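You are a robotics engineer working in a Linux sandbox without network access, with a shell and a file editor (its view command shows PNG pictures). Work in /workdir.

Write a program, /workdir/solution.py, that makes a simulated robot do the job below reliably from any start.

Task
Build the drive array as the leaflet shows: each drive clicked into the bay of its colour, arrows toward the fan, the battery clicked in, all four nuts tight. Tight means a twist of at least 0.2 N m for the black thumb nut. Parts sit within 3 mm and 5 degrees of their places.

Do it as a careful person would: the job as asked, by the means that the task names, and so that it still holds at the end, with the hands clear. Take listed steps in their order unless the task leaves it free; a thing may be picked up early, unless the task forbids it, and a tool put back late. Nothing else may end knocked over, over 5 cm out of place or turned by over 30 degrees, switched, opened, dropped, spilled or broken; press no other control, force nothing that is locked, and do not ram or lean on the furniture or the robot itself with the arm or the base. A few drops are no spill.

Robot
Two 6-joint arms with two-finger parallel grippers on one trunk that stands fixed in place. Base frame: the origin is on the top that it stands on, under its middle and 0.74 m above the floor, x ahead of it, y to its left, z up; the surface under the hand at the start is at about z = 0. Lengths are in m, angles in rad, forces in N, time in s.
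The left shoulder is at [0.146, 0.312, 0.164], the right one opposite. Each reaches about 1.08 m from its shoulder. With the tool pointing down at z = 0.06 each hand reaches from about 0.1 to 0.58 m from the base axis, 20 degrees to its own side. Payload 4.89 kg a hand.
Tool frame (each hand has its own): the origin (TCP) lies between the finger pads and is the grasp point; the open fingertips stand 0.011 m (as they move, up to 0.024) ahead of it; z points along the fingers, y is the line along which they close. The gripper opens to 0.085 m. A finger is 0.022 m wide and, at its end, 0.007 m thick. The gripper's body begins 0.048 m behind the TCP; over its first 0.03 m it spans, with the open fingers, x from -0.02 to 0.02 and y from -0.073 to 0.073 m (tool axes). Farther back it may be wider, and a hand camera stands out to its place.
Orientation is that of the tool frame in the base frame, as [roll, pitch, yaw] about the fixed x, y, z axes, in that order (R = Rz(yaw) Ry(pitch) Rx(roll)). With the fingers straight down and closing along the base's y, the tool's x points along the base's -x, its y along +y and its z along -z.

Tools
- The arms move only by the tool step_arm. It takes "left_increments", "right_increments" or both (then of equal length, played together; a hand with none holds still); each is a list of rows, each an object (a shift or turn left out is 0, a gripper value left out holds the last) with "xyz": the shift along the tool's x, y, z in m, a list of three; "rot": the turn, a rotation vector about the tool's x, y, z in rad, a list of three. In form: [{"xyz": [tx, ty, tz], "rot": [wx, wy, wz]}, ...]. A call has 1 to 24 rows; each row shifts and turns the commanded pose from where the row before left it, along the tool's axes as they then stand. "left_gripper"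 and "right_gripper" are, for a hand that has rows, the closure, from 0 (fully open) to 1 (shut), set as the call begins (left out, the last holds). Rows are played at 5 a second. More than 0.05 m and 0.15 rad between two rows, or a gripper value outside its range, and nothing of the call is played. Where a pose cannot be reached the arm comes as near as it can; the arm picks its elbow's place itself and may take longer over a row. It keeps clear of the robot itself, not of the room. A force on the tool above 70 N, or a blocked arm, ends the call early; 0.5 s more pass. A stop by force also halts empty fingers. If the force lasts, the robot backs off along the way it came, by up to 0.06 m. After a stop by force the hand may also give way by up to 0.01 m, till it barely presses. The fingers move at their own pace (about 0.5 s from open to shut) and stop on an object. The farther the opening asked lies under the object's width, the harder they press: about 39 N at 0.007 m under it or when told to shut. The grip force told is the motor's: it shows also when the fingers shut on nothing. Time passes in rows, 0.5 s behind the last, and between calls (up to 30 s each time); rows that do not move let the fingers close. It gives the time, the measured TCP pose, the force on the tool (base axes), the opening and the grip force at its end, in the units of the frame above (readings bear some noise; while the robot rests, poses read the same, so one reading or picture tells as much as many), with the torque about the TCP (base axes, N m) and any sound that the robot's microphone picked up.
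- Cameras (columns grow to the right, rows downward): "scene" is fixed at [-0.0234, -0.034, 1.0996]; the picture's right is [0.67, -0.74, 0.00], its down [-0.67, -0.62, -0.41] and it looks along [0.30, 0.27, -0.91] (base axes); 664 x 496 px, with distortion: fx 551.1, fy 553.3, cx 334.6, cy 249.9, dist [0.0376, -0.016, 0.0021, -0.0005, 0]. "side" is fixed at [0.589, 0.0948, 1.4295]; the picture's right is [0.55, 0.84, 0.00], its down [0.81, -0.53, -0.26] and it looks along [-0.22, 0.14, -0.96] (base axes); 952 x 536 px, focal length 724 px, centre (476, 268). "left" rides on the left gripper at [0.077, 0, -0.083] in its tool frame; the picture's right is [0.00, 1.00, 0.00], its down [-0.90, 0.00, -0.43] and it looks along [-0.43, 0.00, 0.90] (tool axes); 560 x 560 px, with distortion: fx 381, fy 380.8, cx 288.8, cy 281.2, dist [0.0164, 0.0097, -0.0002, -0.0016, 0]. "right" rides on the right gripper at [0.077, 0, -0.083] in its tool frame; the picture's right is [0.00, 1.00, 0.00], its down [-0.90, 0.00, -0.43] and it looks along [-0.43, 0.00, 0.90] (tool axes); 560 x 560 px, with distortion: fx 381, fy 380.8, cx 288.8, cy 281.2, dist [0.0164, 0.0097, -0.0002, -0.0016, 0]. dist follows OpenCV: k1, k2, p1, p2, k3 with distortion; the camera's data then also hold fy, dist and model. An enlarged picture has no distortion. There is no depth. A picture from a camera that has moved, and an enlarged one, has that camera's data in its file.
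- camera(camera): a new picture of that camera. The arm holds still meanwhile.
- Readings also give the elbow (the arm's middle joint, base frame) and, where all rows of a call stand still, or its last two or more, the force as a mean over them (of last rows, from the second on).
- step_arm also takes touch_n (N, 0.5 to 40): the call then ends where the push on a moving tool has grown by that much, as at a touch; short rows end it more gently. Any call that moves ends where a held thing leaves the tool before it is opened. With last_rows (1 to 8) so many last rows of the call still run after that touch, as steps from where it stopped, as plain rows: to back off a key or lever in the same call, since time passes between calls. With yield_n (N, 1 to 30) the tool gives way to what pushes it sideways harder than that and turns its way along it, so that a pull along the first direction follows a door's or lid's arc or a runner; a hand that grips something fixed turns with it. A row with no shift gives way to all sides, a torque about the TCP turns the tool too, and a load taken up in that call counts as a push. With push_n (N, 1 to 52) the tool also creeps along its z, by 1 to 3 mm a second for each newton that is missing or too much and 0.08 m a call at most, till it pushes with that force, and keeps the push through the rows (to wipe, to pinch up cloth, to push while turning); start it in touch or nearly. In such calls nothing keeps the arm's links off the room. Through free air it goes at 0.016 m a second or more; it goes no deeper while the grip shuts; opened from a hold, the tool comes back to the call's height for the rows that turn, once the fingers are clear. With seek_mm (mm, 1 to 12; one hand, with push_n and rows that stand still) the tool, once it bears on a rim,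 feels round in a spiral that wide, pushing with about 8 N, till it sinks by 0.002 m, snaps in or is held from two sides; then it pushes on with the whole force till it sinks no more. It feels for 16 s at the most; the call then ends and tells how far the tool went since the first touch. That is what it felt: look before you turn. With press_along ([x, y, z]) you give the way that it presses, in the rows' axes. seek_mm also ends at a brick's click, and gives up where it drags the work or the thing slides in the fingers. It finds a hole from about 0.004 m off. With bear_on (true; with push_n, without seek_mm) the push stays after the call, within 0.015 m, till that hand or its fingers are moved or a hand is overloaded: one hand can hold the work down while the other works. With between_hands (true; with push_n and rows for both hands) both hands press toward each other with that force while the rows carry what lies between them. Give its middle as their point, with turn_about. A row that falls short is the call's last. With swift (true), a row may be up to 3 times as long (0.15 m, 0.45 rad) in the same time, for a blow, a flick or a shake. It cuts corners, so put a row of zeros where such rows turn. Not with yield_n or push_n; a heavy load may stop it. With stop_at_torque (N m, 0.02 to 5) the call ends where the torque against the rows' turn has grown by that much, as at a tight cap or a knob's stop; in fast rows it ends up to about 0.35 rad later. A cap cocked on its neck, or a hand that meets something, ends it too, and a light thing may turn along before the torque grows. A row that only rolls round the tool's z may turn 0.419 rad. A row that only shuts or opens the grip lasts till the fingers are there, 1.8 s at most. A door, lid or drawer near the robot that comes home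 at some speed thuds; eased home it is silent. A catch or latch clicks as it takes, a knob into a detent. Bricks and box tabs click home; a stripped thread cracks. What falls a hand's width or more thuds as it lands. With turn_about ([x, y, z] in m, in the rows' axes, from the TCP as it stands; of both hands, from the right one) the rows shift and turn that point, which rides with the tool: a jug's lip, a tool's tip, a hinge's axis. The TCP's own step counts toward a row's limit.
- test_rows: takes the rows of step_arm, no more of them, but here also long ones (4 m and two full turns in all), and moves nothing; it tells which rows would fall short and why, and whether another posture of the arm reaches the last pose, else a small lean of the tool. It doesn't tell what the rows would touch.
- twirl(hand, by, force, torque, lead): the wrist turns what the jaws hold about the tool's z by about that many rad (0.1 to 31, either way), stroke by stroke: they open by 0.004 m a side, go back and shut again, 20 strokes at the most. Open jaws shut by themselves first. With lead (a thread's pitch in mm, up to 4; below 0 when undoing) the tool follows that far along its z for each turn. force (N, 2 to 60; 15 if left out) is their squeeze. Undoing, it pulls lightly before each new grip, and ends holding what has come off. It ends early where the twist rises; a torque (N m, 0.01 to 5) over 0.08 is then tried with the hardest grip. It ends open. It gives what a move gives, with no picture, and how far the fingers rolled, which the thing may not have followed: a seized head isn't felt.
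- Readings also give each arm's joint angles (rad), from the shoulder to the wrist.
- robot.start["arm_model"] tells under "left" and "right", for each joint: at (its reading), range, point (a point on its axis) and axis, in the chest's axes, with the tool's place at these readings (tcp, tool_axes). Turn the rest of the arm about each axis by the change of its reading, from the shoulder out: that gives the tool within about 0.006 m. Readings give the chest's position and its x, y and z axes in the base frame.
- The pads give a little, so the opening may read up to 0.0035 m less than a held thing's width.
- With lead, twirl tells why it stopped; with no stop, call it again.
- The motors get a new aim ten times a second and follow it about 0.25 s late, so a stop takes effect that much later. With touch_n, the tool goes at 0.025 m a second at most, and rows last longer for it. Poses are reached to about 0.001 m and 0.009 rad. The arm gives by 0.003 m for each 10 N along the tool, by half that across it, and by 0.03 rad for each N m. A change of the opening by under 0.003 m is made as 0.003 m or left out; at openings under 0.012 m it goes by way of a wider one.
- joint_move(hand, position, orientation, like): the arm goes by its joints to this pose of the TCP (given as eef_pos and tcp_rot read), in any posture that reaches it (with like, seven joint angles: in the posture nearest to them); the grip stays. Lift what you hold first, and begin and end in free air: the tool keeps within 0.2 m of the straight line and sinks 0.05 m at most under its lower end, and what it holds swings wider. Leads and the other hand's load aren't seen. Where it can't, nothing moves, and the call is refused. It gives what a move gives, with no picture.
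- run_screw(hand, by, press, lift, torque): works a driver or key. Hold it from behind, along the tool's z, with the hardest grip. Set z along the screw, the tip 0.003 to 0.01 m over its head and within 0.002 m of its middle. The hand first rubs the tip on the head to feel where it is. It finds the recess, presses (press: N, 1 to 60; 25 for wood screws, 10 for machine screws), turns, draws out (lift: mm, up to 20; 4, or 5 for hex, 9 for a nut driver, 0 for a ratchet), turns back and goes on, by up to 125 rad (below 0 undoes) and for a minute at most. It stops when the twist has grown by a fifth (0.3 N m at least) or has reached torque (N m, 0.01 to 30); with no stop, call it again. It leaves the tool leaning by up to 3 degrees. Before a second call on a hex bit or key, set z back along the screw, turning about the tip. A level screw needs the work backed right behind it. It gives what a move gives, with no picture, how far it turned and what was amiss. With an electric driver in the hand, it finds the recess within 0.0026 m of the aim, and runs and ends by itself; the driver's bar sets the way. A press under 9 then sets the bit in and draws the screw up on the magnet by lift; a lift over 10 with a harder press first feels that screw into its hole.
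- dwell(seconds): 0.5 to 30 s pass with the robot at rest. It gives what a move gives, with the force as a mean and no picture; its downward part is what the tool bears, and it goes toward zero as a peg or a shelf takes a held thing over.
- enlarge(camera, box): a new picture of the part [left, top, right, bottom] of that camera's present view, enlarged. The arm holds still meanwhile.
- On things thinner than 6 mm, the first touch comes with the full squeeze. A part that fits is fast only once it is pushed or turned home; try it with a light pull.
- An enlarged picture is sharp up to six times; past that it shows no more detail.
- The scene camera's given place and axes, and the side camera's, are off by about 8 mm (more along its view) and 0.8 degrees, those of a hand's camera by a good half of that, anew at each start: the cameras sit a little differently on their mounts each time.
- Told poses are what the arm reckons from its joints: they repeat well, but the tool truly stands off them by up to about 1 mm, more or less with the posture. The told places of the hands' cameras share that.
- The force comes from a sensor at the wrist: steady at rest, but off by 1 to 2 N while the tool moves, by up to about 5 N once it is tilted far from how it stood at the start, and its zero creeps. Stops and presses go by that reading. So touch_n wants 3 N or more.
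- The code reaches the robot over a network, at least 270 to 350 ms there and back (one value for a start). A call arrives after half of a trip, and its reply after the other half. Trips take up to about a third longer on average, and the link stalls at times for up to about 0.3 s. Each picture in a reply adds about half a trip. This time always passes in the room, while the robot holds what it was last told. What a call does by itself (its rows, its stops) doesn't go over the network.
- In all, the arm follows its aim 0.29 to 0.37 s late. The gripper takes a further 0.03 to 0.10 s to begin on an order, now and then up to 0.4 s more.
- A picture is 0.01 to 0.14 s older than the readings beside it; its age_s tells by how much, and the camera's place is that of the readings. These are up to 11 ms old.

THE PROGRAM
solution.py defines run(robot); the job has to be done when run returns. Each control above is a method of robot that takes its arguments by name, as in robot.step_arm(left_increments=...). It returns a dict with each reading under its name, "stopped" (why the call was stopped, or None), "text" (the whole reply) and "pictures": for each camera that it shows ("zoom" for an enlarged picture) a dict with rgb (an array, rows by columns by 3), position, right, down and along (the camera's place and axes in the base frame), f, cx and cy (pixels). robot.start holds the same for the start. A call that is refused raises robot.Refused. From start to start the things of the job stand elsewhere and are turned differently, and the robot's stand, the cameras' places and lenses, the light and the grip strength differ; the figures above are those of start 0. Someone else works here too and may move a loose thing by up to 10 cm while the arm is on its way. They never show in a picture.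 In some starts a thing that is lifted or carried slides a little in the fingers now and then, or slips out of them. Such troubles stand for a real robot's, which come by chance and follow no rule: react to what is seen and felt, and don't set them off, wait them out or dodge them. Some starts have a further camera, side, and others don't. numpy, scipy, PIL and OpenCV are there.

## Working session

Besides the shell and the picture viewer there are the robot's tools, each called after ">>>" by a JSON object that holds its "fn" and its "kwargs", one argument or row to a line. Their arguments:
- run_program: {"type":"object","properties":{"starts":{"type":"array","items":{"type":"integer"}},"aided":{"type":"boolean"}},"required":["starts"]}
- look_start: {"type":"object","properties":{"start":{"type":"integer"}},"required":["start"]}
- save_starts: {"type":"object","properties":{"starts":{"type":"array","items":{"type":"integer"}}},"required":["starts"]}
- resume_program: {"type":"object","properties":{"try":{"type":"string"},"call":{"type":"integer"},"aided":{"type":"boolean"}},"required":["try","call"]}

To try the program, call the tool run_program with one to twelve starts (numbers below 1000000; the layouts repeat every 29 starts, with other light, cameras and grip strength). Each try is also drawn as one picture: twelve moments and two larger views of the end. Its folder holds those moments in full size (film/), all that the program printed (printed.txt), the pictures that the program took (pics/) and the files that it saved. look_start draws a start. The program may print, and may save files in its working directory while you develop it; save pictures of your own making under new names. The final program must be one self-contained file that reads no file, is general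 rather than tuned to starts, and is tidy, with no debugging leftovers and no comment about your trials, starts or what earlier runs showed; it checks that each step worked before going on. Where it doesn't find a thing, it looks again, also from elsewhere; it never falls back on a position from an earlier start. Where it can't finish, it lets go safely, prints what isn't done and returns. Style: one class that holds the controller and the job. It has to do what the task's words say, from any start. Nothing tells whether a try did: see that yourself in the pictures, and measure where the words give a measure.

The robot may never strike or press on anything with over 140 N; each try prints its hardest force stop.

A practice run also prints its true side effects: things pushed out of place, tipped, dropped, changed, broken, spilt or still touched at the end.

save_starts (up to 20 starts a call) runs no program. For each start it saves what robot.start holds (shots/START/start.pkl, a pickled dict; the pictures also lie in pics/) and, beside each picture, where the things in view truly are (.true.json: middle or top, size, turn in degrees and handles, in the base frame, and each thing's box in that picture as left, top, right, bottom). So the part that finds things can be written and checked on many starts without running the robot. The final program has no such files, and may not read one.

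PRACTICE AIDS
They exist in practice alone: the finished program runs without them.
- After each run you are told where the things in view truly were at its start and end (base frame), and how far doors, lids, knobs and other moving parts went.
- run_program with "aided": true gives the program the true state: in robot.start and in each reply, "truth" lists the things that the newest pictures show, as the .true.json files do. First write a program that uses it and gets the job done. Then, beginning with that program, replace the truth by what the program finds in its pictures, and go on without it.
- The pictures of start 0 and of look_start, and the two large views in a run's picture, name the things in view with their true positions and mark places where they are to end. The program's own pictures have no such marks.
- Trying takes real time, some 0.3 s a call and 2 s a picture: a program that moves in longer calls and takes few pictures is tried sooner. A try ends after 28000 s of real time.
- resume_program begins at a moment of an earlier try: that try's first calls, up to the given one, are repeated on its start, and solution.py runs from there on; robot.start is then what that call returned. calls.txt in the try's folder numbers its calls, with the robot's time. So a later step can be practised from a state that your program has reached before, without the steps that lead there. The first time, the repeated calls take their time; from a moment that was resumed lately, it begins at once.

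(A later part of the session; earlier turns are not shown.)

```bash
cd /workdir; cat src/a_head.py
```

```text
"""Builds the drive array: battery and drives, fan and filter, sleeves, top plate, thumb nuts."""
import contextlib
import itertools
from types import SimpleNamespace as Record

import cv2
import numpy as np
from scipy import ndimage
from scipy.optimize import least_squares
from scipy.spatial import KDTree
from scipy.spatial.transform import Rotation

HANDS = ('right', 'left')
UP = np.array([0.0, 0.0, 1.0])
OPEN = 0.085
LIFT = 0.035  # clears rack, holder and pegs

# The kit, in metres. The chassis frame lies in the middle of its top, with y toward the battery bay.
BOARD_TOP, DECK, BAY_DEPTH, POST_TOP = 0.009, 0.045, 0.026, 0.101
CHASSIS = (0.125, 0.270, 0.036)
POSTS = [(x, y) for y in (0.122, -0.122) for x in (-0.05, 0.05)]
BAYS = {'battery': 0.110, 'red': 0.074, 'yellow': 0.041, 'green': 0.008, 'blue': -0.025,
        'fan': -0.064, 'filter': -0.099}
DRIVES = ('red', 'yellow', 'green', 'blue')
LABEL, LABEL_X = (0.0153, 0.0223), 0.0515
SIZES = {'battery': (0.050, 0.020, 0.072), 'fan': (0.080, 0.025, 0.098), 'filter': (0.080, 0.012, 0.106),
         'sleeve': (0.016, 0.016, 0.086), 'nut': (0.027, 0.027, 0.016), 'plate': (0.125, 0.270, 0.003),
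         **{colour: (0.076, 0.013, 0.104) for colour in DRIVES}}
ROUND, CLICKING = ('sleeve', 'nut'), ('battery', *DRIVES)
HANDLE, HANDLE_TOP = (0.016, 0.108, 0.009), 0.040
# The leaflet's order. The red drive would bar the fingers' way to the battery bay, so it waits for the battery.
STEPS = (('battery', 'yellow', 'blue', 'green'), ('red',), ('fan', 'filter'), ('sleeve',) * 4, ('plate',), ('nut',) * 4)
NUT_TORQUE, PITCH_MM = 0.3, 1.0
# Hue and its spread in degrees, and the least saturation.
HUES = {'red': (0, 12, 0.45), 'yellow': (52, 10, 0.5), 'green': (128, 28, 0.35), 'blue': (226, 20, 0.35), 'battery': (25, 7, 0.68)}
FAINT = 0.012  # the contrast per pixel of an edge that is barely seen
CELL = 0.0015  # the grain of maps of the table


# ---------------------------------------------------------------- poses

def pose(position=(0, 0, 0), rotvec=(0, 0, 0)):
    T = np.eye(4)
    T[:3, :3] = Rotation.from_rotvec(rotvec).as_matrix()
    T[:3, 3] = position
    return T


def spin(angle):
    return pose(rotvec=(0, 0, angle))


def lean(angle):
    return pose(rotvec=(0, angle, 0))


def shifted(T, shift):
    return pose(shift) @ T


def raised(T, height):
    return shifted(T, UP * height)


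def inverse(T):
    return np.linalg.inv(T)


def apply(T, points):
    return np.asarray(points, float) @ np.swapaxes(T[..., :3, :3], -1, -2) + (T[:3, 3] if T.ndim == 2 else T[:, None, :3, 3])


def step_between(A, B):
    """Shift and rotation vector that take pose A to pose B, in A's axes."""
    D = inverse(A) @ B
    return D[..., :3, 3], Rotation.from_matrix(D[..., :3, :3]).as_rotvec()


def unit(v):
    return v / np.maximum(np.linalg.norm(v, axis=-1, keepdims=True), 1e-12)


def dot(a, b):
    return np.einsum('...i,...i->...', a, b)


def heading(T):
    return np.arctan2(T[1, 0], T[0, 0])


def slant(T):
    """Angle between a pose's z axis and the vertical, whichever way up."""
    return np.arccos(min(1.0, abs(T[2, 2])))


def levelled(T, height):
    return pose((*T[:2, 3], height)) @ spin(heading(T))


DOWN = lean(np.pi)
QUARTER_TURNS = np.pi / 2 * np.array([(0, 1, 0), (1, 0, 0), (0, -1, 0), (-1, 0, 0)])


# ---------------------------------------------------------------- the arms' geometry

def read_arm(model, chest):
    """Link lengths and limits of one arm, from the model that the robot tells."""
    point, axis, limit = (np.array(model[key]) for key in ('point', 'axis', 'range'))
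    wrist = abs((point[6] - point[5]) @ axis[5])
    return Record(base=point[0] + chest, offset=(point[5] - point[0]) @ axis[1],
                  upper=np.linalg.norm(np.cross(point[3] - point[1], axis[1])),
                  fore=np.linalg.norm(point[4] - point[3]), wrist=wrist,
                  tool=np.sqrt(np.sum((model['tcp'] - point[5]) ** 2) - wrist ** 2),
                  low=np.array([-2.0, limit[1, 0], 0.25, -1.3, 0.5, limit[6, 0]]) + 0.05,
                  high=np.array([2.0, limit[1, 1], limit[3, 1], 1.3, np.pi - 0.5, limit[6, 1]]) - 0.05)


def arm_plane(angle):
    zero = np.zeros_like(angle)
    return np.stack([np.cos(angle), np.sin(angle), zero], -1), np.stack([-np.sin(angle), np.cos(angle), zero], -1)


def posture_for(arm, T):
    """Elbow-up angles (heading, shoulder, elbow, wrist pitch, wrist side, roll) for tool poses; NaN out of reach."""
    x, z = T[..., :3, 0], T[..., :3, 2]
    w = T[..., :3, 3] - arm.tool * z - arm.base
    with np.errstate(invalid='ignore'):
        turn = np.arctan2(w[..., 1], w[..., 0]) - np.arcsin(arm.offset / np.hypot(w[..., 0], w[..., 1]))
        out, across = arm_plane(turn)
        link = unit(np.cross(z, across))
        pitch = np.arctan2(-link[..., 2], dot(link, out))
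        a, b = dot(w, out) - arm.wrist * np.cos(pitch), w[..., 2] + arm.wrist * np.sin(pitch)
        elbow = np.arccos((a * a + b * b - arm.upper ** 2 - arm.fore ** 2) / (2 * arm.upper * arm.fore))
        shoulder = np.arctan2(a, b) - np.arctan2(arm.fore * np.sin(elbow), arm.upper + arm.fore * np.cos(elbow))
        roll = np.arctan2(-dot(x, np.cross(z, link)), -dot(x, link))
        return np.stack([turn, shoulder, elbow, pitch, np.arccos(dot(z, across)), roll], -1)


def skeleton(arm, q):
    """Tool poses and link capsules (end, end, radius) for rows of postures."""
    turn, shoulder, elbow, pitch, side, roll = np.atleast_2d(q).T[..., None]
    out, across = arm_plane(turn[:, 0])
    inward = np.sign(arm.offset) * across
    base = arm.base + 0 * out
    bend = base + arm.upper * (np.sin(shoulder) * out + np.cos(shoulder) * UP)
    end = bend + arm.fore * (np.sin(shoulder + elbow) * out + np.cos(shoulder + elbow) * UP)
    link = np.cos(pitch) * out - np.sin(pitch) * UP
    z = np.cos(side) * across - np.sin(side) * (np.sin(pitch) * out + np.cos(pitch) * UP)
    x = -np.cos(roll) * link - np.sin(roll) * np.cross(z, link)
    first = end + arm.offset * across
    second = first + arm.wrist * link
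    T = np.tile(np.eye(4), (len(out), 1, 1))
    T[:, :3] = np.stack([x, np.cross(z, x), z, second + arm.tool * z], -1)
    capsules = [(base - 0.1 * UP, base + 0.02 * UP, 0.075), (base + 0.125 * inward, bend + 0.125 * inward, 0.088),
                (bend, end, 0.058), (end - 0.013 * inward, first, 0.05), (first, second, 0.05), (second - 0.01 * z, second + 0.1 * z, 0.048)]
    return T, capsules


def finger_lead(gap):
    """How far the fingertips stand ahead of the TCP at this opening."""
    return np.sqrt(0.0575 ** 2 - (gap / 2 - 0.0056) ** 2) - 0.033


def hand_balls(gap):
    """Balls (x, y, z, radius) in the tool frame that cover the fingers, the gripper's body and the camera."""
    tip, half = finger_lead(gap), gap / 2
    balls = [(0.082, 0, -0.097, 0.032), (0.05, 0, -0.11, 0.025), (0, 0, -0.12, 0.042), (0, 0, -0.085, 0.04)]
    for s in (-1, 1):
        balls += [(x, s * (half + 0.0037), tip - h, 0.0038) for x in (-0.0075, 0, 0.0075) for h in (0.0035, 0.0105)]
        balls += [(x, s * (half + y), tip - 0.0005, 0.0005) for x in (-0.0105, 0.0105) for y in (0.0005, 0.0065)]
        balls += [(x, s * (half + 0.0065), tip - h, 0.0068) for x in (-0.0055, 0.0055) for h in (0.022, 0.032)]
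        balls += [(x, s * (half + 0.016), tip - 0.05, 0.012) for x in (-0.008, 0.008)]
        balls += [(0, s * (0.036 + half * 0.4), -0.058, 0.022), (0, s * 0.015, -0.068, 0.022)]
    return np.array(balls)


def box_gaps(points, boxes):
    """Signed distance from each point to the nearest of the boxes (pose, size)."""
    frames = inverse(np.array([T for T, _ in boxes]))
    local = points @ frames[:, :3, :3].reshape(-1, 3).T
    d = np.abs(local.reshape(*points.shape[:-1], -1, 3) + frames[:, :3, 3]) - np.array([size for _, size in boxes]) / 2
    return (np.linalg.norm(np.maximum(d, 0), axis=-1) + np.minimum(d.max(-1), 0)).min(-1)


def capsule_gaps(points, capsules):
    """Distance from each point (rows, n, 3) to the nearest of the capsules."""
    gaps = []
    for a, b, radius in capsules:
        a, span = a[:, None], (b - a)[:, None]
        along = np.clip(dot(points - a, span) / dot(span, span), 0, 1)
        gaps.append(np.linalg.norm(points - a - along[..., None] * span, axis=-1) - radius)
    return np.min(gaps, 0)


def capsule_balls(capsules):
    """Centres (rows, n, 3) and radii of balls strung along capsules."""
    centres, radii = [], []
    for a, b, radius in capsules:
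        count = int(np.nanmax(np.linalg.norm(b - a, axis=-1), initial=0) / 0.04) + 2
        centres += [a + (b - a) * t for t in np.linspace(0, 1, count)]
        radii += [radius] * count
    return np.stack(centres, 1), np.array(radii)


def snapped(T):
    """The nearest pose that the arm can be aimed at: whole millimetres and half degrees."""
    angles = np.round(Rotation.from_matrix(T[:3, :3]).as_euler('xyz', degrees=True) * 2) / 2
    return pose(np.round(T[:3, 3], 3), Rotation.from_euler('xyz', angles, degrees=True).as_rotvec())


def line(A, B, stride=0.045, turn=0.135):
    """Poses in equal steps from A to B, A left out."""
    shift, rotvec = step_between(A, B)
    count = int(max(np.linalg.norm(shift) / stride, np.linalg.norm(rotvec) / turn) - 1e-6) + 1
    return [A @ pose(shift * k / count, rotvec * k / count) for k in range(1, count + 1)]


def through(poses):
    return [T for A, B in zip(poses, poses[1:]) for T in line(A, B)]


def column_over(arm, T):
    """T and poses ever higher over it, drawn in toward the shoulder where the arm is nearly stretched."""
    poses, inward = [T], unit((arm.base - T[:3, 3]) * (1, 1, 0))
    for step in (0.02, 0.02, 0.03, 0.03, 0.03, 0.03, 0.04, 0.045, 0.045):
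        higher = raised(poses[-1], step)
        poses.append(higher if posture_for(arm, higher)[2] > arm.low[2] + 0.1 else shifted(higher, step * inward))
    return poses


def sweep(arm, start, end):
    """Tool poses, each a row apart, as the joints turn evenly from one posture to another."""
    share = np.linspace(0, 1, 61)
    T = skeleton(arm, start + share[:, None] * (end - start))[0]
    shift, rotvec = step_between(T[:-1], T[1:])
    rows = np.r_[0, np.cumsum(np.maximum(np.linalg.norm(shift, axis=1) / 0.045, np.linalg.norm(rotvec, axis=1) / 0.135))]
    share = np.interp(np.linspace(0, rows[-1], int(rows[-1]) + 2)[1:], rows, share)
    return list(skeleton(arm, start + share[:, None] * (end - start))[0])


def rows_along(start, poses):
    shifts, turns = step_between(np.array([start, *poses[:-1]]), np.array(poses))
    return [{'xyz': shift.round(7).tolist(), 'rot': turn.round(7).tolist()} for shift, turn in zip(shifts, turns)]


def part_boxes(kind, T):
    """The boxes (pose, size) that a part fills."""
    if kind != 'plate':
        return [(T, SIZES[kind])]
    return [(T, SIZES[kind]), (T @ pose((0, 0, HANDLE_TOP / 2 - 0.0015)), (*HANDLE[:2], HANDLE_TOP))]


def boxes_of(parts):
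    return [box for part in parts for box in part_boxes(part.kind, part.pose)]


def box_points(T, size):
    """Points over a box, no more than 2 cm apart."""
    spans = [np.linspace(-s / 2, s / 2, int(s / 0.02) + 2) for s in size]
    return apply(T, list(itertools.product(*spans)))


def slab(x, y, top):
    """A box that stands on the table and spans these ranges."""
    return pose((np.mean(x), np.mean(y), 0)), (np.ptp(x), np.ptp(y), 2 * top)


def square(centre, half):
    return np.array([centre[:2] - half, centre[:2] + half])


def apart(A, B):
    """Distance and angle between two poses."""
    return [np.linalg.norm(step) for step in step_between(A, B)]


def backed(T, distance):
    """Tool poses drawn back as nearly upward as they can go without the fingers shifting along their closing line."""
    moved, closing = np.array(T), T[..., :3, 1]
    moved[..., :3, 3] += distance * unit(UP - closing * closing[..., 2:])
    return moved


def make_grips(kind, tilts, depths, edgewise=False):
    """Ways to hold a part. A tilt is the fingers' angle to its axis; a depth is how far their tips pass a point 12 mm inside it."""
    frame, size = np.eye(4), np.array(SIZES[kind])
    if kind == 'plate':
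        frame, size = pose((0, 0, HANDLE_TOP - 0.0135)), np.array([*HANDLE[:2], 0.024])
    if kind == 'plate' or edgewise:
        frame, size = frame @ spin(np.pi / 2), size[[1, 0, 2]]
    width, grips = size[1], []
    for yaw, tilt, (rank, depth), spare in itertools.product((0, np.pi), np.radians(tilts), enumerate(depths), (0.012, 0.007)):
        turn = spin(yaw) @ lean(np.pi + tilt)
        anchor = -np.sign(turn[:3, 2]) * (np.abs(turn[:3, 2]) > 0.64) * np.maximum(size / 2 - 0.012, 0)
        grips.append(Record(pose=frame @ pose(anchor) @ turn @ pose((0, 0, depth - finger_lead(width))), width=width,
                            gap=min(width + spare, OPEN), cost=0.25 * rank + 0.15 * (spare < 0.01)))
    return grips


def nut_grips(tilts, asides, depths):
    """Ways to hold a nut by its rim: the fingers' angle to its axis, and how far their tips stand aside of its middle and pass it."""
    width, rim, grips = 0.026, np.linspace(-0.004, 0.008, 13)[:, None] * UP, []
    for yaw, tilt, aside, depth, spare in itertools.product((0, np.pi), np.radians(tilts), asides, depths, (0.012, 0.007)):
        T = pose(rim.mean(0)) @ spin(yaw) @ lean(np.pi + tilt) @ pose((aside, 0, depth - finger_lead(width)))
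        across, _, along = apply(inverse(T), rim).T
        hold = np.mean((np.abs(across) < 0.009) & (along < finger_lead(width) - 0.002))
        if hold > 0.25:
            grips.append(Record(pose=T, width=width, gap=width + spare, cost=1.3 - hold - 50 * depth + 20 * abs(aside) + 0.15 * (spare < 0.01)))
    return grips


def seating_grips(kind):
    """The grips in which a part can be put into its place."""
    if kind == 'nut':
        return nut_grips([0], [0], (0.007, 0.0045, 0.002, 0))
    tilts = [0] if kind == 'plate' else [0, -8, 8, -15, 15, -22, 22, -30, 30, -38, 38]
    return make_grips(kind, tilts, (0.008,) if kind == 'plate' else (0.011, 0.005))


def turning_grips(kind, T, tilts=range(-165, 180, 15)):
    """The grips in which a part that lies at T can be lifted to be set down another way up."""
    if kind == 'plate':
        return seating_grips(kind)
    if kind == 'nut':
        return nut_grips(tilts, (0, -0.003, 0.003, -0.006, 0.006), (0.007, 0.005, 0.0035, 0.002, 0.0005))
    flat = kind in BAYS and abs(T[2, 1]) > 0.7
    return make_grips(kind, tilts, (0, -0.004, -0.007) if flat else (0.005, 0.001, -0.003), flat)


def lying(kind):
    """The turns that lay a part on one of its sides."""
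    return {'plate': [], 'sleeve': [lean(np.pi / 2)], 'nut': [lean(np.pi / 2)]}.get(kind, [pose(rotvec=turn) for turn in QUARTER_TURNS])


def alike(kind, T):
    """Poses that a part's symmetry makes the same as T, as far as they offer other grips."""
    if kind not in ROUND:
        return [T]
    level = T @ spin(np.arctan2(T[2, 1], T[2, 0]))
    if kind == 'nut':
        return [(T if slant(T) < 0.1 else level) @ spin(k * np.pi / 6) for k in range(6)]
    return [T @ spin(k * np.pi / 8) for k in range(8)] if slant(T) < 0.3 else [level, level @ lean(np.pi)]


def is_entered(kind, offset, depth):
    """Whether a part that stands off its place by this offset has gone into its bay or onto its posts."""
    return (np.hypot(*offset[:2, 3]) < 0.004 and -0.004 < offset[2, 3] < depth - 0.002 and offset[2, 2] > 0.99 and
            (kind in ROUND or offset[0, 0] > 0.99))


def is_home(kind, offset):
    """Whether a part that stands off its place by this offset sits there. A sleeve's height shows only roughly from above."""
    corners = apply(offset, [(*post, 0) for post in POSTS])[:, 2]
    return (np.hypot(*offset[:2, 3]) < 0.0028 and offset[2, 3] < (0.009 if kind == 'sleeve' else 0.0028) and slant(offset) < 0.07 and
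            (kind != 'plate' or np.ptp(corners) < 0.0022))


def load_points(kind, in_hand):
    return np.concatenate([box_points(*box) for box in part_boxes(kind, in_hand)])
```

```bash
cd /workdir; cat src/b_vision.py src/b2_shapes.py
```

```text
# ---------------------------------------------------------------- pictures

def told_pose(picture):
    """The camera's pose as the robot tells it: x to the picture's right, y down, z along the view."""
    axes = np.array([picture['right'], picture['down'], picture['along']]).T
    return pose(picture['position'], Rotation.from_matrix(axes).as_rotvec())


def make_view(picture, correction, balls):
    """An undistorted picture with its camera, its edges, and the pixels that the robot (balls that cover it) leaves clear."""
    smooth = cv2.GaussianBlur(picture['rgb'].astype(np.float32), (0, 0), np.clip(picture['f'] / 1000, 0.7, 1.5))
    view = Record(told=told_pose(picture), camera=told_pose(picture) @ correction, f=picture['f'], rgb=smooth, edges=edge_field(smooth),
                  centre=np.array([picture['cx'], picture['cy']]) - 0.5)
    covered = np.zeros(smooth.shape[:2], np.uint8)
    for pixel, depth, radius in zip(project(view, balls[:, :3]), apply(inverse(view.camera), balls[:, :3])[:, 2], balls[:, 3]):
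        if depth > 1.5 * radius:
            cv2.circle(covered, pixel.round().astype(int).tolist(), int(view.f * radius / depth), 1, -1)
    view.clear = covered == 0
    return view


def brightness(rgb):
    return np.maximum(np.maximum(rgb[..., 0], rgb[..., 1]), rgb[..., 2])


def edge_field(rgb):
    """Squared colour gradients at twice their angle, so that their sign drops out, relative to the brightness around."""
    gx, gy = (cv2.Sobel(rgb, -1, *order, scale=1 / 8) for order in ((1, 0), (0, 1)))
    level = cv2.GaussianBlur(brightness(rgb), (0, 0), 5) + 25
    return np.stack([dot(gx, gx) - dot(gy, gy), 2 * dot(gx, gy)], -1) / level[..., None] ** 2


def project(view, points):
    seen = apply(inverse(view.camera), points)
    return view.f * seen[..., :2] / np.maximum(seen[..., 2:], 1e-3) + view.centre


def on_level(view, pixels, height):
    """Where the rays through pixels meet a level plane."""
    rays = np.concatenate([(pixels - view.centre) / view.f, np.ones_like(pixels[..., :1])], -1) @ view.camera[:3, :3].T
    return view.camera[:3, 3] + rays * (height - view.camera[2, 3]) / rays[..., 2:]


def in_frame(view, pixels, border=3):
    return np.all((pixels > border) & (pixels < np.array(view.rgb.shape[1::-1]) - 1 - border), axis=-1)


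def look_up(image, pixels):
    grid = np.atleast_3d(pixels[None] if pixels.ndim == 2 else pixels).astype(np.float32)
    return cv2.remap(image, grid, None, cv2.INTER_LINEAR).reshape(*pixels.shape[:-1], -1)


def hue_match(rgb, colour):
    """From 0 to 1, how well pixels fit one of the kit's strong colours."""
    hue, saturation, value = np.moveaxis(cv2.cvtColor(np.float32(rgb).reshape(1, -1, 3), cv2.COLOR_RGB2HSV)[0], -1, 0)
    middle, width, least = HUES[colour]
    match = np.clip(1.5 - np.abs((hue - middle + 180) % 360 - 180) / width, 0, 1) * np.clip((saturation - least) / 0.1 + 0.5, 0, 1)
    return (match * (value > 20)).reshape(np.shape(rgb)[:-1])


def label_places():
    return [(colour, np.array([side * LABEL_X, BAYS[colour], 0])) for colour in DRIVES for side in (-1, 1)]


def find_labels(view):
    """The chassis' pose and the pixels of its colour labels, as (pose, {label number: pixel}); None if not seen."""
    blobs, grain = [], (view.camera[2, 3] - DECK) / view.f
    for colour in DRIVES:
        mask = (hue_match(view.rgb, colour) > 0.5).astype(np.uint8)
        for contour in cv2.findContours(mask, cv2.RETR_EXTERNAL, cv2.CHAIN_APPROX_NONE)[0]:
            if len(contour) > 12 and in_frame(view, contour).all():
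                rim = on_level(view, contour[:, 0].astype(float), DECK)[:, :2].astype(np.float32) * 1000
                sides, moments = np.sort(cv2.minAreaRect(rim)[1]), cv2.moments(rim)
                if np.allclose(sides / 1000 + grain, LABEL, rtol=0.2, atol=grain) and moments['m00'] > 0.75 * sides.prod():
                    blobs.append((colour, np.array([moments['m10'], moments['m01'], 0]) / moments['m00'] / 1000 + UP * DECK))
    places = label_places()
    pairs = [(k, spot) for k, (colour, _) in enumerate(places) for seen, spot in blobs if seen == colour]
    best = None, {}
    for (i, a), (j, b) in itertools.combinations(pairs, 2):
        seen, drawn = b - a, places[j][1] - places[i][1]
        if np.linalg.norm(drawn) > 0.06 and abs(np.linalg.norm(seen) / np.linalg.norm(drawn) - 1) < 0.08:
            T = pose((a + b) / 2) @ spin(np.arctan2(*seen[1::-1]) - np.arctan2(*drawn[1::-1])) @ pose(-(places[i][1] + places[j][1]) / 2)
            found = {k: project(view, spot) for k, spot in pairs if np.linalg.norm(apply(T, places[k][1]) - spot) < 0.006}
            if len(found) > len(best[1]):
                best = T, found
    return best if len(best[1]) >= 5 else None


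def fit_mount(views):
    """The error in the camera's told place, and the chassis' pose, from several views of the labels."""
    sightings = [(view, *found) for view in views if (found := find_labels(view))]
    if len(sightings) < 3:
        return None
    first, places = sightings[0][1], np.array([place for _, place in label_places()])

    def misfit(x):
        correction, chassis = pose(x[:3], x[3:6]), shifted(first @ spin(x[9]), x[6:9])
        rows = [x[:6] / [0.02, 0.02, 0.02, 0.03, 0.03, 0.03], [x[8] / 0.003]]
        for view, _, found in sightings:
            seen = apply(inverse(view.told @ correction) @ chassis, places[list(found)])
            rows.append(((seen[:, :2] - (np.array(list(found.values())) - view.centre) / view.f * seen[:, 2:]) * 1000).ravel())
        return np.concatenate(rows)

    fit = least_squares(misfit, np.zeros(10), x_scale=0.001, loss='soft_l1', f_scale=0.5)
    return pose(fit.x[:3], fit.x[3:6]), shifted(first @ spin(fit.x[9]), fit.x[6:9]), np.median(np.abs(fit.fun[7:])) / 1000


# ---------------------------------------------------------------- shapes, and fitting them to edges in pictures

def ring(diameter, count=24):
    angles = (np.arange(count) + 0.5) * 2 * np.pi / count
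    return np.stack([np.cos(angles), np.sin(angles)], 1) * diameter / 2


def oblong(width, length):
    return np.array([(1, 1), (-1, 1), (-1, -1), (1, -1)]) * (width / 2, length / 2)


def sides_of(outline, height):
    """Starts, ends and outward normals of the sides of a level outline."""
    starts = np.c_[outline, np.full(len(outline), height)]
    ends = np.roll(starts, -1, 0)
    return starts, ends, unit(np.cross(ends - starts, UP))


def edge(start, end, first, second, chamfer=0.0, smooth=False):
    """Rows of samples along an edge: point, direction, the normals of its two faces, chamfer, smoothness."""
    length = np.linalg.norm(end - start)
    count = max(1, round(np.sqrt(length / 0.0008) - 1.2))
    return [np.r_[start + (end - start) * (k + 0.5) / count, (end - start) / length, first, second, chamfer, smooth]
            for k in range(count)]


def mark(outline, height, normal=UP):
    """The edges of a print or a hole on a level face."""
    return [row for start, end, _ in zip(*sides_of(outline, height)) for row in edge(start, end, normal, normal)], []


def prism(outline, low, high, chamfer=0.0):
    """The edges of an upright prism, and the planes that bound it."""
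    starts, ends, normals = sides_of(outline, low)
    lift, rows = UP * (high - low), []
    for start, end, normal, before in zip(starts, ends, normals, np.roll(normals, 1, 0)):
        rows += edge(start, end, normal, -UP, chamfer) + edge(start + lift, end + lift, normal, UP, chamfer)
        rows += edge(start, start + lift, normal, before, chamfer, len(outline) > 4)
    return rows, [np.r_[np.c_[normals, dot(normals, starts)], [(0, 0, 1, high), (0, 0, -1, -low)]]]


def shape(*pieces):
    return Record(edges=np.array([row for rows, _ in pieces for row in rows]), solids=[solid for _, solids in pieces for solid in solids])


def arrows():
    return [np.array([(0, -0.0048), (0.0076, 0.0046), (-0.0076, 0.0046)]) + (x, 0) for x in (-0.0227, 0, 0.0227)]


def make_shapes():
    shapes = {}
    for kind in BAYS:
        width, thickness, height = SIZES[kind]
        prints = [mark(arrow, height / 2) for arrow in arrows() if kind in DRIVES]
        shapes[kind] = shape(prism(oblong(width, thickness), -height / 2, height / 2, 0.0013), *prints)
    for kind, body in (('sleeve', [prism(ring(0.016), -0.043, 0.043)]),
                       ('nut', [prism(ring(0.027, 12), -0.004, 0.008), prism(ring(0.0144, 12), -0.008, -0.004)])):
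        shapes[kind] = shape(*body, *(mark(ring(0.007, 12), end * SIZES[kind][2] / 2, end * UP) for end in (-1, 1)))
    holes = [mark(ring(0.008, 12) + post, 0.0015) for post in POSTS]
    shapes['plate'] = shape(prism(oblong(*SIZES['plate'][:2]), -0.0015, 0.0015), *holes,
                            prism(oblong(*HANDLE[:2]), HANDLE_TOP - HANDLE[2] - 0.0015, HANDLE_TOP - 0.0015, 0.0032))
    slots = [mark(oblong(*np.add(SIZES[kind][:2], 0.0016)) + (0, y), 0) for kind, y in BAYS.items()]
    labels = [mark(oblong(*LABEL) + place[:2], 0) for _, place in label_places()]
    posts = [piece for post in POSTS for piece in (prism(ring(0.006, 16) + post, 0, POST_TOP - 0.001), mark(ring(0.0043, 12) + post, POST_TOP))]
    shapes['chassis'] = shape(*slots, *labels, *posts, mark(oblong(*CHASSIS[:2]), 0))
    shapes['post'] = shape(prism(ring(0.006, 16), -0.011, -0.001), mark(ring(0.0043, 12), 0))
    return shapes


def box_solid(T, size):
    normals = np.r_[T[:3, :3].T, -T[:3, :3].T]
    return np.c_[normals, normals @ T[:3, 3] + np.tile(size, 2) / 2]


def hidden(points, eye, solids):
    """Which points are hidden from the eye by convex solids, each given as rows of (normal, offset)."""
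    if not len(solids) or not len(points):
        return np.zeros(len(points), bool)
    planes, firsts = np.concatenate(solids), np.cumsum([0] + [len(solid) for solid in solids[:-1]])
    rate, room = (eye - points) @ planes[:, :3].T + 1e-12, planes[:, 3] - points @ planes[:, :3].T
    enter = np.maximum.reduceat(np.where(rate < 0, room / rate, 0), firsts, axis=1)
    leave = np.minimum.reduceat(np.where(rate > 0, room / rate, 1), firsts, axis=1)
    return np.any(np.maximum(enter, 0) < leave, axis=1)


def in_sight(view, points, solids):
    """Which points are in the picture, and hidden neither by the robot nor by the solids."""
    pixels = project(view, points)
    seen = in_frame(view, pixels)
    seen[seen] = view.clear[tuple(pixels[seen, ::-1].round().astype(int).T)]
    seen[seen] = ~hidden(points[seen], view.camera[:3, 3], solids)
    return seen


def visible_edges(view, form, T, solids):
    """Points, directions and weights of the edge samples of a shape at pose T that a view shows."""
    point, along, first, second = np.split(form.edges[:, :12], 4, axis=1)
    chamfer, smooth = form.edges[:, 12:13], form.edges[:, 13] > 0
    eye = apply(inverse(T), view.camera[:3, 3])
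    ray = unit(eye - point)
    facing = np.stack([dot(first, ray), dot(second, ray)])
    outline = facing.min(0) <= 0
    inward = np.where(outline[:, None], np.where((np.abs(facing[0]) < np.abs(facing[1]))[:, None], second, first), (first + second) / 2)
    point = point - chamfer * inward
    seen = (facing.max(0) > 0) & (outline | ~smooth) & (np.abs(dot(along, ray)) < 0.998)
    seen[seen] = ~hidden(point[seen], eye, [solid - (0, 0, 0, 0.0012) for solid in form.solids])
    seen[seen] = in_sight(view, apply(T, point[seen]), solids)
    return point[seen], along[seen], np.where(outline | (chamfer[:, 0] == 0), 1, 0.3)[seen]


def nearby_edges(view, form, T, solids, reach):
    """For each visible sample: how a move of the shape shifts it across its edge, and the picture's edges within reach."""
    point, along, weight = visible_edges(view, form, T, solids)
    if len(point) < 3:
        return None
    M = inverse(view.camera) @ T
    seen = apply(M, point)
    plane = unit(np.cross(seen, along @ M[:3, :3].T))
    across, grain = unit(plane[:, :2]), seen[:, 2] * np.linalg.norm(plane[:, :2], axis=1) / view.f
    steps = np.arange(-(half := min(int(reach / grain.min()) + 3, 70)), half + 1.0)
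    found = look_up(view.edges, project(view, apply(T, point))[:, None] + steps[:, None] * across[:, None])
    x, y = across.T[..., None]
    strength = np.sqrt(np.maximum(found[..., 0] * (x * x - y * y) + found[..., 1] * 2 * x * y, 0))
    before, peak, after = strength[:, :-2], strength[:, 1:-1], strength[:, 2:]
    place = steps[1:-1] + np.clip((after - before) / (2 * (2 * peak - before - after) + 1e-9), -0.5, 0.5)
    normal = plane @ M[:3, :3]
    return Record(motion=np.c_[normal, np.cross(point, normal)], weight=weight, grain=grain[:, None], offset=place * grain[:, None],
                  trust=((peak > before) & (peak >= after)) * peak ** 2 / (peak ** 2 + FAINT ** 2), contrast=peak)


def fit_shape(views, form, start, give, solids=(), reach=0.003):
    """The pose near the start at which a shape's edges lie on those in the views; give is how freely it moves, in its own axes."""
    T, stiffness = start, np.diag(1 / np.array(give) ** 2)
    for widths in np.geomspace(reach, 0.0003, 12).reshape(3, 4):
        sights = [sight for view in views if (sight := nearby_edges(view, form, T, solids, 2.5 * widths[0]))]
        moved, move = np.concatenate(step_between(start, T)), np.zeros(6)
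        for width in widths:
            matrix, vector = stiffness.copy(), -stiffness @ moved
            for sight in sights:
                spread = np.maximum(width, 0.7 * sight.grain)
                pull = sight.trust * sight.contrast ** 0.5 * np.exp(-0.5 * ((sight.offset - (sight.motion @ move)[:, None]) / spread) ** 2)
                total = pull.sum(1) + 1e-9
                weighted = sight.motion.T * sight.weight * total / (total + 0.05) / spread[:, 0] ** 2 / 4
                matrix += weighted @ sight.motion
                vector += weighted @ (dot(pull, sight.offset) / total)
            move = np.linalg.solve(matrix, vector)
        T = T @ pose(move[:3], move[3:])
    return T


def support(views, form, T, solids=()):
    """From 0 to 1, how much of what should be seen of a shape's edges the views do show."""
    shown = due = 0
    for view in views:
        if sight := nearby_edges(view, form, T, solids, 0.001):
            near = np.exp(-0.5 * (sight.offset / np.maximum(0.0005, 0.8 * sight.grain)) ** 2)
            shown, due = shown + sight.weight @ (sight.trust * near).max(1), due + sight.weight.sum()
    return shown / (due + 5)


def best_fit(views, form, starts, give, solids=(), reach=0.003):
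    """The best supported of the fits from several starts, as (support, pose)."""
    fits = [fit_shape(views, form, start, give, solids, reach) for start in starts]
    scores = [support(views, form, T, solids) for T in fits]
    return max(scores), fits[np.argmax(scores)]


SHAPES = make_shapes()
```

```bash
cd /workdir; cat src/b3_search.py
```

```text
# ---------------------------------------------------------------- searching the table for parts

def likeness(rgb, kind):
    """From 0 to 1, how well pixels fit a part's colour."""
    if kind in HUES:
        return hue_match(rgb, kind)
    top = brightness(rgb)
    return np.clip((0.4 - (top + brightness(-rgb)) / (top + 30)) / 0.2, 0, 1)


def from_above(views, area, height):
    """The views laid onto a level plane over the area (corner, corner), each with the mask of what it covers."""
    grid = np.array([[CELL, 0, area[0][0]], [0, CELL, area[0][1]], [0, 0, height], [0, 0, 1]])
    extent = ((area[1] - area[0]) / CELL).astype(int).tolist()
    for view in views:
        lens = np.array([[view.f, 0, view.centre[0]], [0, view.f, view.centre[1]], [0, 0, 1]])
        warp = lens @ (inverse(view.camera) @ grid)[:3]
        rgb, clear = (cv2.warpPerspective(image, warp, extent, flags=cv2.INTER_LINEAR | cv2.WARP_INVERSE_MAP)
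                      for image in (view.rgb, view.clear.astype(np.float32)))
        yield rgb, cv2.erode(np.uint8(clear > 0.99), np.ones((3, 3))).astype(np.float32)


def stamp(outline, yaw):
    """Kernels for an outline, given in cells: two for its edges at twice their angle, and one for its inside."""
    starts, ends, normals = (apply(spin(yaw), rows)[:, :2] for rows in sides_of(outline, 0))
    half = int(np.abs(starts).max()) + 2
    kernels = np.zeros((3, 2 * half + 1, 2 * half + 1), np.float32)
    corners = np.round((np.array([starts, ends]) + half) * 16).astype(np.int32)
    for start, end, (x, y) in zip(*corners.tolist(), normals):
        weight = 1 / len(outline) / max(np.abs(np.subtract(end, start)).max() / 16, 1)
        for kernel, value in zip(kernels, (x * x - y * y, 2 * x * y)):
            cv2.line(kernel, start, end, float(value * weight), shift=4)
    cv2.fillConvexPoly(kernels[2], corners[0], 1, shift=4)
    kernels[2] /= kernels[2].sum()
    return kernels


def peaks(score, cell, count):
    """Rows and columns of a map's highest separate peaks."""
    tops = np.argwhere((score == ndimage.maximum_filter(score, int(0.014 / cell) * 2 + 1)) & (score > 0.05))
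    return sorted(map(tuple, tops), key=lambda top: -score[top])[:count]


def outline_guesses(views, area, kind, stance, floor, count):
    """Poses at which the top of a part, resting so on a floor of that height, matches the views: (score, pose)."""
    width, length, height = np.abs(stance[:3, :3] @ SIZES[kind])
    circle = kind in ROUND and slant(stance) < 0.1
    edges = colour = cover = 0
    for rgb, seen in from_above(views, area, floor + height):
        field = edge_field(rgb)
        edges += field * (seen / (np.hypot(field[..., 0], field[..., 1]) + 4 * FAINT ** 2))[..., None]
        colour, cover = colour + likeness(rgb, kind) * seen, cover + seen
    skip = int(np.sqrt(max(width, length) / 0.012))
    layers = [cv2.GaussianBlur(layer / (cover + 0.7), (0, 0), 0.7 * skip)[::skip, ::skip] for layer in (edges[..., 0], edges[..., 1], colour)]
    outline = (ring(width, 12) if circle else oblong(width, length)) / (CELL * skip)
    yaws, scores = [0] if circle else np.arange(36) * np.pi / 36, []
    for yaw in yaws:
        square, diagonal, inside = (cv2.filter2D(layer, -1, kernel, borderType=cv2.BORDER_CONSTANT) for layer, kernel in zip(layers, stamp(outline, yaw)))
        scores.append((square + diagonal) * (0.1 + inside))
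    score, turn = np.max(scores, 0), np.argmax(scores, 0)
    return [(score[top], pose((*(area[0] + np.flip(top) * CELL * skip), floor + height / 2)) @ spin(yaws[turn[top]]) @ stance)
            for top in peaks(score, CELL * skip, count)]


def dark_spots(views, area, floor, count):
    """Places where most views show a nut-sized dark spot on lighter ground: (score, pose)."""
    darkness = cover = 0
    for rgb, seen in from_above(views, area, floor + 0.012):
        light = np.log(cv2.GaussianBlur(brightness(rgb), (0, 0), 0.003 / CELL) + 10)
        around = np.sort([np.roll(light, shift, (0, 1)) for shift in np.round(ring(0.046, 12) / CELL).astype(int)], axis=0)[2]
        seen = cv2.erode(seen, np.ones((15, 15)))
        darkness, cover = darkness + np.clip(around - light, -0.2, 0.8) * likeness(rgb, 'nut') * seen, cover + seen
    score = cv2.GaussianBlur(darkness / (cover + 0.7), (0, 0), 2)
    return [(score[top], pose((*(area[0] + np.flip(top) * CELL), floor + 0.008))) for top in peaks(score, CELL, count)]


def distinct(found, spacing):
    """The best of scored poses, with those left out that lie close to a better one."""
    kept = []
    for score, T in sorted(found, key=lambda item: -item[0]):
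        if all(np.linalg.norm(T[:3, 3] - other[:3, 3]) > spacing for _, other in kept):
            kept.append((score, T))
    return kept


def face_points(kind, T, axis, sign, spans):
    """A grid of points on one face of a part; spans are shares of the half size along the face's two axes."""
    grid = np.insert(np.array(list(itertools.product(*spans))), axis, sign, axis=1)
    return apply(T, grid * SIZES[kind] / 2)


def colour_fits(views, kind, T, solids):
    axis = np.argmax(np.abs(T[2, :3]))
    points = face_points(kind, T, axis, np.sign(T[2, axis]), [np.linspace(-1, 1, 6) * (0.6 if kind in ROUND else 0.88)] * 2)
    matches = [likeness(look_up(view.rgb, project(view, points)), kind)[in_sight(view, points, solids)] for view in views]
    return np.sum(np.concatenate(matches) - 0.3) > 0


def print_shown(views, kind, T, solids):
    """How plainly the views show print where a part at T bears it: below 0 if they show it bare there."""
    band = 1 - np.linspace(0.008, 0.019, 5) / (SIZES[kind][2] / 2)
    evidence = 0
    for axis, sign, rows, faint in (1, -1, band, 0.13), (2, 1, (-0.4, 0, 0.4), 0.25) if kind in DRIVES else (1, 1, band, 0.13):
        points = face_points(kind, T, axis, sign, [np.linspace(-0.8, 0.8, 16), rows])
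        for view in views:
            facing = sign * unit(view.camera[:3, 3] - points.mean(0)) @ T[:3, axis]
            shades = np.log(look_up(view.rgb, project(view, points)) + 15).reshape(16, -1, 3)
            swings = np.abs(np.diff(shades, 2, axis=0)).max(-1).mean(0)
            seen = in_sight(view, points, solids).reshape(16, -1).all(0)
            evidence += max(0, facing - 0.15) * np.mean(seen * np.log(np.clip(swings / faint, 0.3, 3)))
    return evidence


def right_way(views, kind, T, solids):
    """Tells a part's top from its foot, which is bare of print, and which way a drive's arrows point."""
    if kind != 'nut' and T[2, 2] < 0:
        T = T @ lean(np.pi)
    if kind in DRIVES or (kind in ('fan', 'battery') and slant(T) > 0.9):
        T = max((T @ lean(a) @ spin(b) for a in (0, np.pi) for b in (0, np.pi)), key=lambda T: print_shown(views, kind, T, solids))
    if kind in DRIVES and T[2, 2] > 0.8:
        T = max((T, T @ spin(np.pi)), key=lambda T: support(views, SHAPES[kind], T, solids))
    return T


def shows_hole(views, T):
    """1 if the views show the hole of a nut at T, -1 if they show a plain face in its stead, 0 if they show neither end."""
    contrasts = []
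    for view, end in itertools.product(views, (-1, 1)):
        if end * unit(apply(inverse(T), view.camera[:3, 3]))[2] > 0.3:
            circles = np.array([apply(T, sides_of(ring(diameter), end * SIZES['nut'][2] / 2)[0]) for diameter in (0.003, 0.011)])
            contrasts.append(np.ptp(np.log(np.median(brightness(look_up(view.rgb, project(view, circles))), axis=1) + 5)))
    return np.sign(np.mean(contrasts) - 0.1) if contrasts else 0


def fit_nut(views, guess, solids):
    """The pose, whichever way it lies, of a nut near the guess: (support, pose)."""
    form, give = SHAPES['nut'], (0.006, 0.006, 0.006, 0.3, 0.3, 0.3)
    turns = [spin(2 * np.pi * k / count) @ lean(tilt) for tilt, count in ((0, 1), (0.4, 6), (0.9, 8), (1.57, 10), (2.3, 6), (np.pi, 1))
             for k in range(count)]
    starts = [pose(guess[:3, 3] + UP * height) @ turn @ pose((0, 0, -0.002)) @ spin(twist)
              for turn in turns for height, twist in ((-0.002, 0), (0.006, 0.26))]
    fits = sorted((best_fit(views, form, [start], give, solids, 0.005) for start in starts), key=lambda fit: -fit[0])
    flip = pose((0, 0, 0.004)) @ lean(np.pi)
    starts = [T @ way @ spin(twist) for _, T in fits[:4] for way in (np.eye(4), flip) for twist in (0, 0.17, 0.35)]
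    score, T = best_fit(views, form, starts, give, solids, 0.002)
    return score + 0.1 * shows_hole(views, T), T


def nut_guesses(views, area, floors, count):
    """Likely places of nuts on floors of these heights: (score, pose)."""
    rounds = [(score * 1.5, T) for floor in floors for score, T in outline_guesses(views, area, 'nut', np.eye(4), floor, count)]
    return distinct(rounds + dark_spots(views, area, np.mean(floors), count), 0.018)[:count]


def straight_edges(view):
    """Rays (n, 2, 3) through the ends of the longer straight edges in a view."""
    layers = np.uint8(np.sqrt(255 * np.array([brightness(view.rgb), -brightness(-view.rgb)])))
    found = [cv2.createLineSegmentDetector(quant=1).detect(layer)[0] for layer in layers]
    ends = np.concatenate([np.empty((0, 1, 4))] + [ends for ends in found if ends is not None]).reshape(-1, 2, 2)
    ends = ends[np.linalg.norm(ends[:, 1] - ends[:, 0], axis=1) > 0.05 * view.f]
    return unit(on_level(view, ends, 0) - view.camera[:3, 3])


def edges_in_space(views, area):
    """Ends (n, 2, 3) of the straight edges over the area that pairs of views agree on."""
    found = [np.empty((0, 2, 3))]
    for (view, rays), (other, spans) in itertools.combinations([(view, straight_edges(view)) for view in views], 2):
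        eye, base = view.camera[:3, 3], other.camera[:3, 3] - view.camera[:3, 3]
        planes = unit(np.cross(spans[:, 0], spans[:, 1]))
        ends = eye + rays[:, None] * ((planes @ base)[:, None] / np.einsum('iek,jk->ije', rays, planes))[..., None]
        span = spans[:, 1] - spans[:, 0]
        along = dot(unit(ends - eye - base) - spans[:, :1], span[:, None]) / dot(span, span)[:, None]
        overlap = np.ptp(along.clip(0, 1), axis=-1) / np.maximum(np.ptp(along, axis=-1), 1)
        crossing = np.abs(unit(np.cross(rays[:, 0], rays[:, 1])) @ planes.T) < 0.985
        inside = np.all((ends > (*area[0], -0.005)) & (ends < (*area[1], 0.22)), axis=(2, 3))
        found.append(ends[(overlap > 0.5) & crossing & inside])
    return np.concatenate(found)


def face_match(views, kind, faces, outline):
    """For many poses of one face with this outline, roughly how well its edges and its colour fit the views."""
    starts, ends, _ = sides_of(outline, 0)
    rim = starts[:, None] + (ends - starts)[:, None] * np.linspace(0.1, 0.9, 6)[:, None]
    edges = colour = cover = 0
    for view in views:
        field = cv2.GaussianBlur(view.edges / (np.linalg.norm(view.edges, axis=-1, keepdims=True) + FAINT ** 2), (0, 0), 0.005 * view.f)
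        layers = np.dstack([field, likeness(view.rgb, kind), np.ones_like(view.clear)]) * view.clear[..., None]
        pixels, inner = (project(view, apply(faces, share * rim.reshape(-1, 3))).reshape(-1, 4, 6, 2) for share in (1, 0.8))
        x, y = np.moveaxis(unit(pixels[:, :, -1:] - pixels[:, :, :1]), -1, 0)
        on, within = (look_up(layers, places.reshape(-1, 24, 2)).reshape(-1, 4, 6, 4) for places in (pixels, inner))
        edges += np.mean(on[..., 0] * (y * y - x * x) - on[..., 1] * 2 * x * y, axis=2)
        colour, cover = colour + within[..., 2].mean((1, 2)), cover + on[..., 3].mean((1, 2))
    return np.sqrt(np.maximum(edges, 0) / (cover[:, None] + 0.7)).mean(1) ** 2 * (0.1 + colour / (cover + 0.7))


def corner_guesses(views, area, kind, count):
    """Poses of a flat part that lies anyhow, with a corner of its large face where two edges meet at a right angle."""
    ends, order = edges_in_space(views, area), np.argsort(SIZES[kind])[::-1]
    ends, (long, short, thin) = np.concatenate([ends, ends[:, ::-1]]), np.array(SIZES[kind])[order]
    lengths, ways = np.linalg.norm(ends[:, 1] - ends[:, 0], axis=1), unit(ends[:, 1] - ends[:, 0])
    pairs = KDTree(ends[:, 0]).query_pairs(0.03, output_type='ndarray')
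    pairs = pairs[np.abs(dot(ways[pairs[:, 0]], ways[pairs[:, 1]])) < 0.15]
    a, b = np.concatenate([pairs, pairs[:, ::-1]]).T
    normals = unit(np.cross(ways[a], ways[b]))
    faces = np.tile(np.eye(4), (len(a), 1, 1))
    faces[:, :3, :3] = np.stack([ways[a], np.cross(normals, ways[a]), normals], -1)
    x, y, z = np.einsum('nij,ni->jn', faces[:, :3, :3], ends[b, 0] - ends[a, 0])
    faces[:, :3, 3] = ends[a, 0] + (x + long / 2)[:, None] * ways[a] + short / 2 * faces[:, :3, 1]
    fitting = (np.abs(z) < 0.004) & (np.maximum(x, -y) < 0.005) & (lengths[a] - x < long + 0.006) & (lengths[b] + y < short + 0.006)
    faces = faces[fitting][np.argsort(-(lengths[a] + lengths[b])[fitting])[:30000]]
    if not len(faces):
        return []
    scores = face_match(views, kind, faces, oblong(long, short))
    turn = np.eye(4)
    turn[:3, :3] = np.eye(3)[order] * np.linalg.det(np.eye(3)[order])
    best = distinct([(scores[k], faces[k]) for k in np.argsort(-scores)[:20 * count]], 0.006)[:count]
    return [face @ pose((0, 0, side * thin / 2)) @ turn for _, face in best for side in (-1, 1)]


def find_parts(views, area, kind, solids, anyhow):
    """Parts of a kind in the area, as (support, pose), the best first: those that stand on the table or the board, or those that lie anyhow."""
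    stances, floors, tries, loose, guesses = [np.eye(4)], (0, BOARD_TOP), 3, 0.02, []
    if anyhow:
        stances += lying(kind)[:2]
        floors, tries, loose = (0, BOARD_TOP, 0.02, 0.032, DECK, 0.06) + (0.09, 0.13, DECK + POST_TOP) * (kind == 'plate'), 25, 0.15
        guesses = [[T] for T in corner_guesses(views, area, kind, 20)] if kind not in ROUND else []
    chance, count, found = np.random.default_rng(0), 6 if kind == 'sleeve' else 3, []
    for stance in stances:
        outlines = [guess for floor in floors for guess in outline_guesses(views, area, kind, stance, floor, count)]
        for _, T in distinct(outlines, 0.012)[:count + anyhow]:
            top = pose(T[:3, 3] + UP * np.abs(stance[2, :3] @ SIZES[kind]) / 2)
            guesses.append([T] + [top @ pose(chance.normal(0, 0.001 + 0.015 * loose, 3), chance.normal(0, (loose, loose, 0.03))) @ inverse(top) @ T
                                  for _ in range(tries)])
    for starts in guesses:
        top = starts[0][:3, 3] + UP * (np.abs(starts[0][2, :3]) @ SIZES[kind]) / 2
        close = sorted(views, key=lambda view: np.linalg.norm(view.camera[:3, 3] - top) + 9 * ~in_sight(view, top[None], solids)[0])[:4]
        give = (0.005, 0.005, 0.005, 1.5 * loose, 1.5 * loose, 0.2)
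        T = right_way(close, kind, best_fit(close, SHAPES[kind], starts, give, solids, 0.005)[1], solids)
        score, T = best_fit(close, SHAPES[kind], [T], give, solids, 0.002)
        if colour_fits(close, kind, T, solids):
            found.append((score, T))
    return [(score, right_way(views, kind, T, solids) if anyhow else T) for score, T in distinct(found, 0.015 if kind == 'sleeve' else 0.03)]
```

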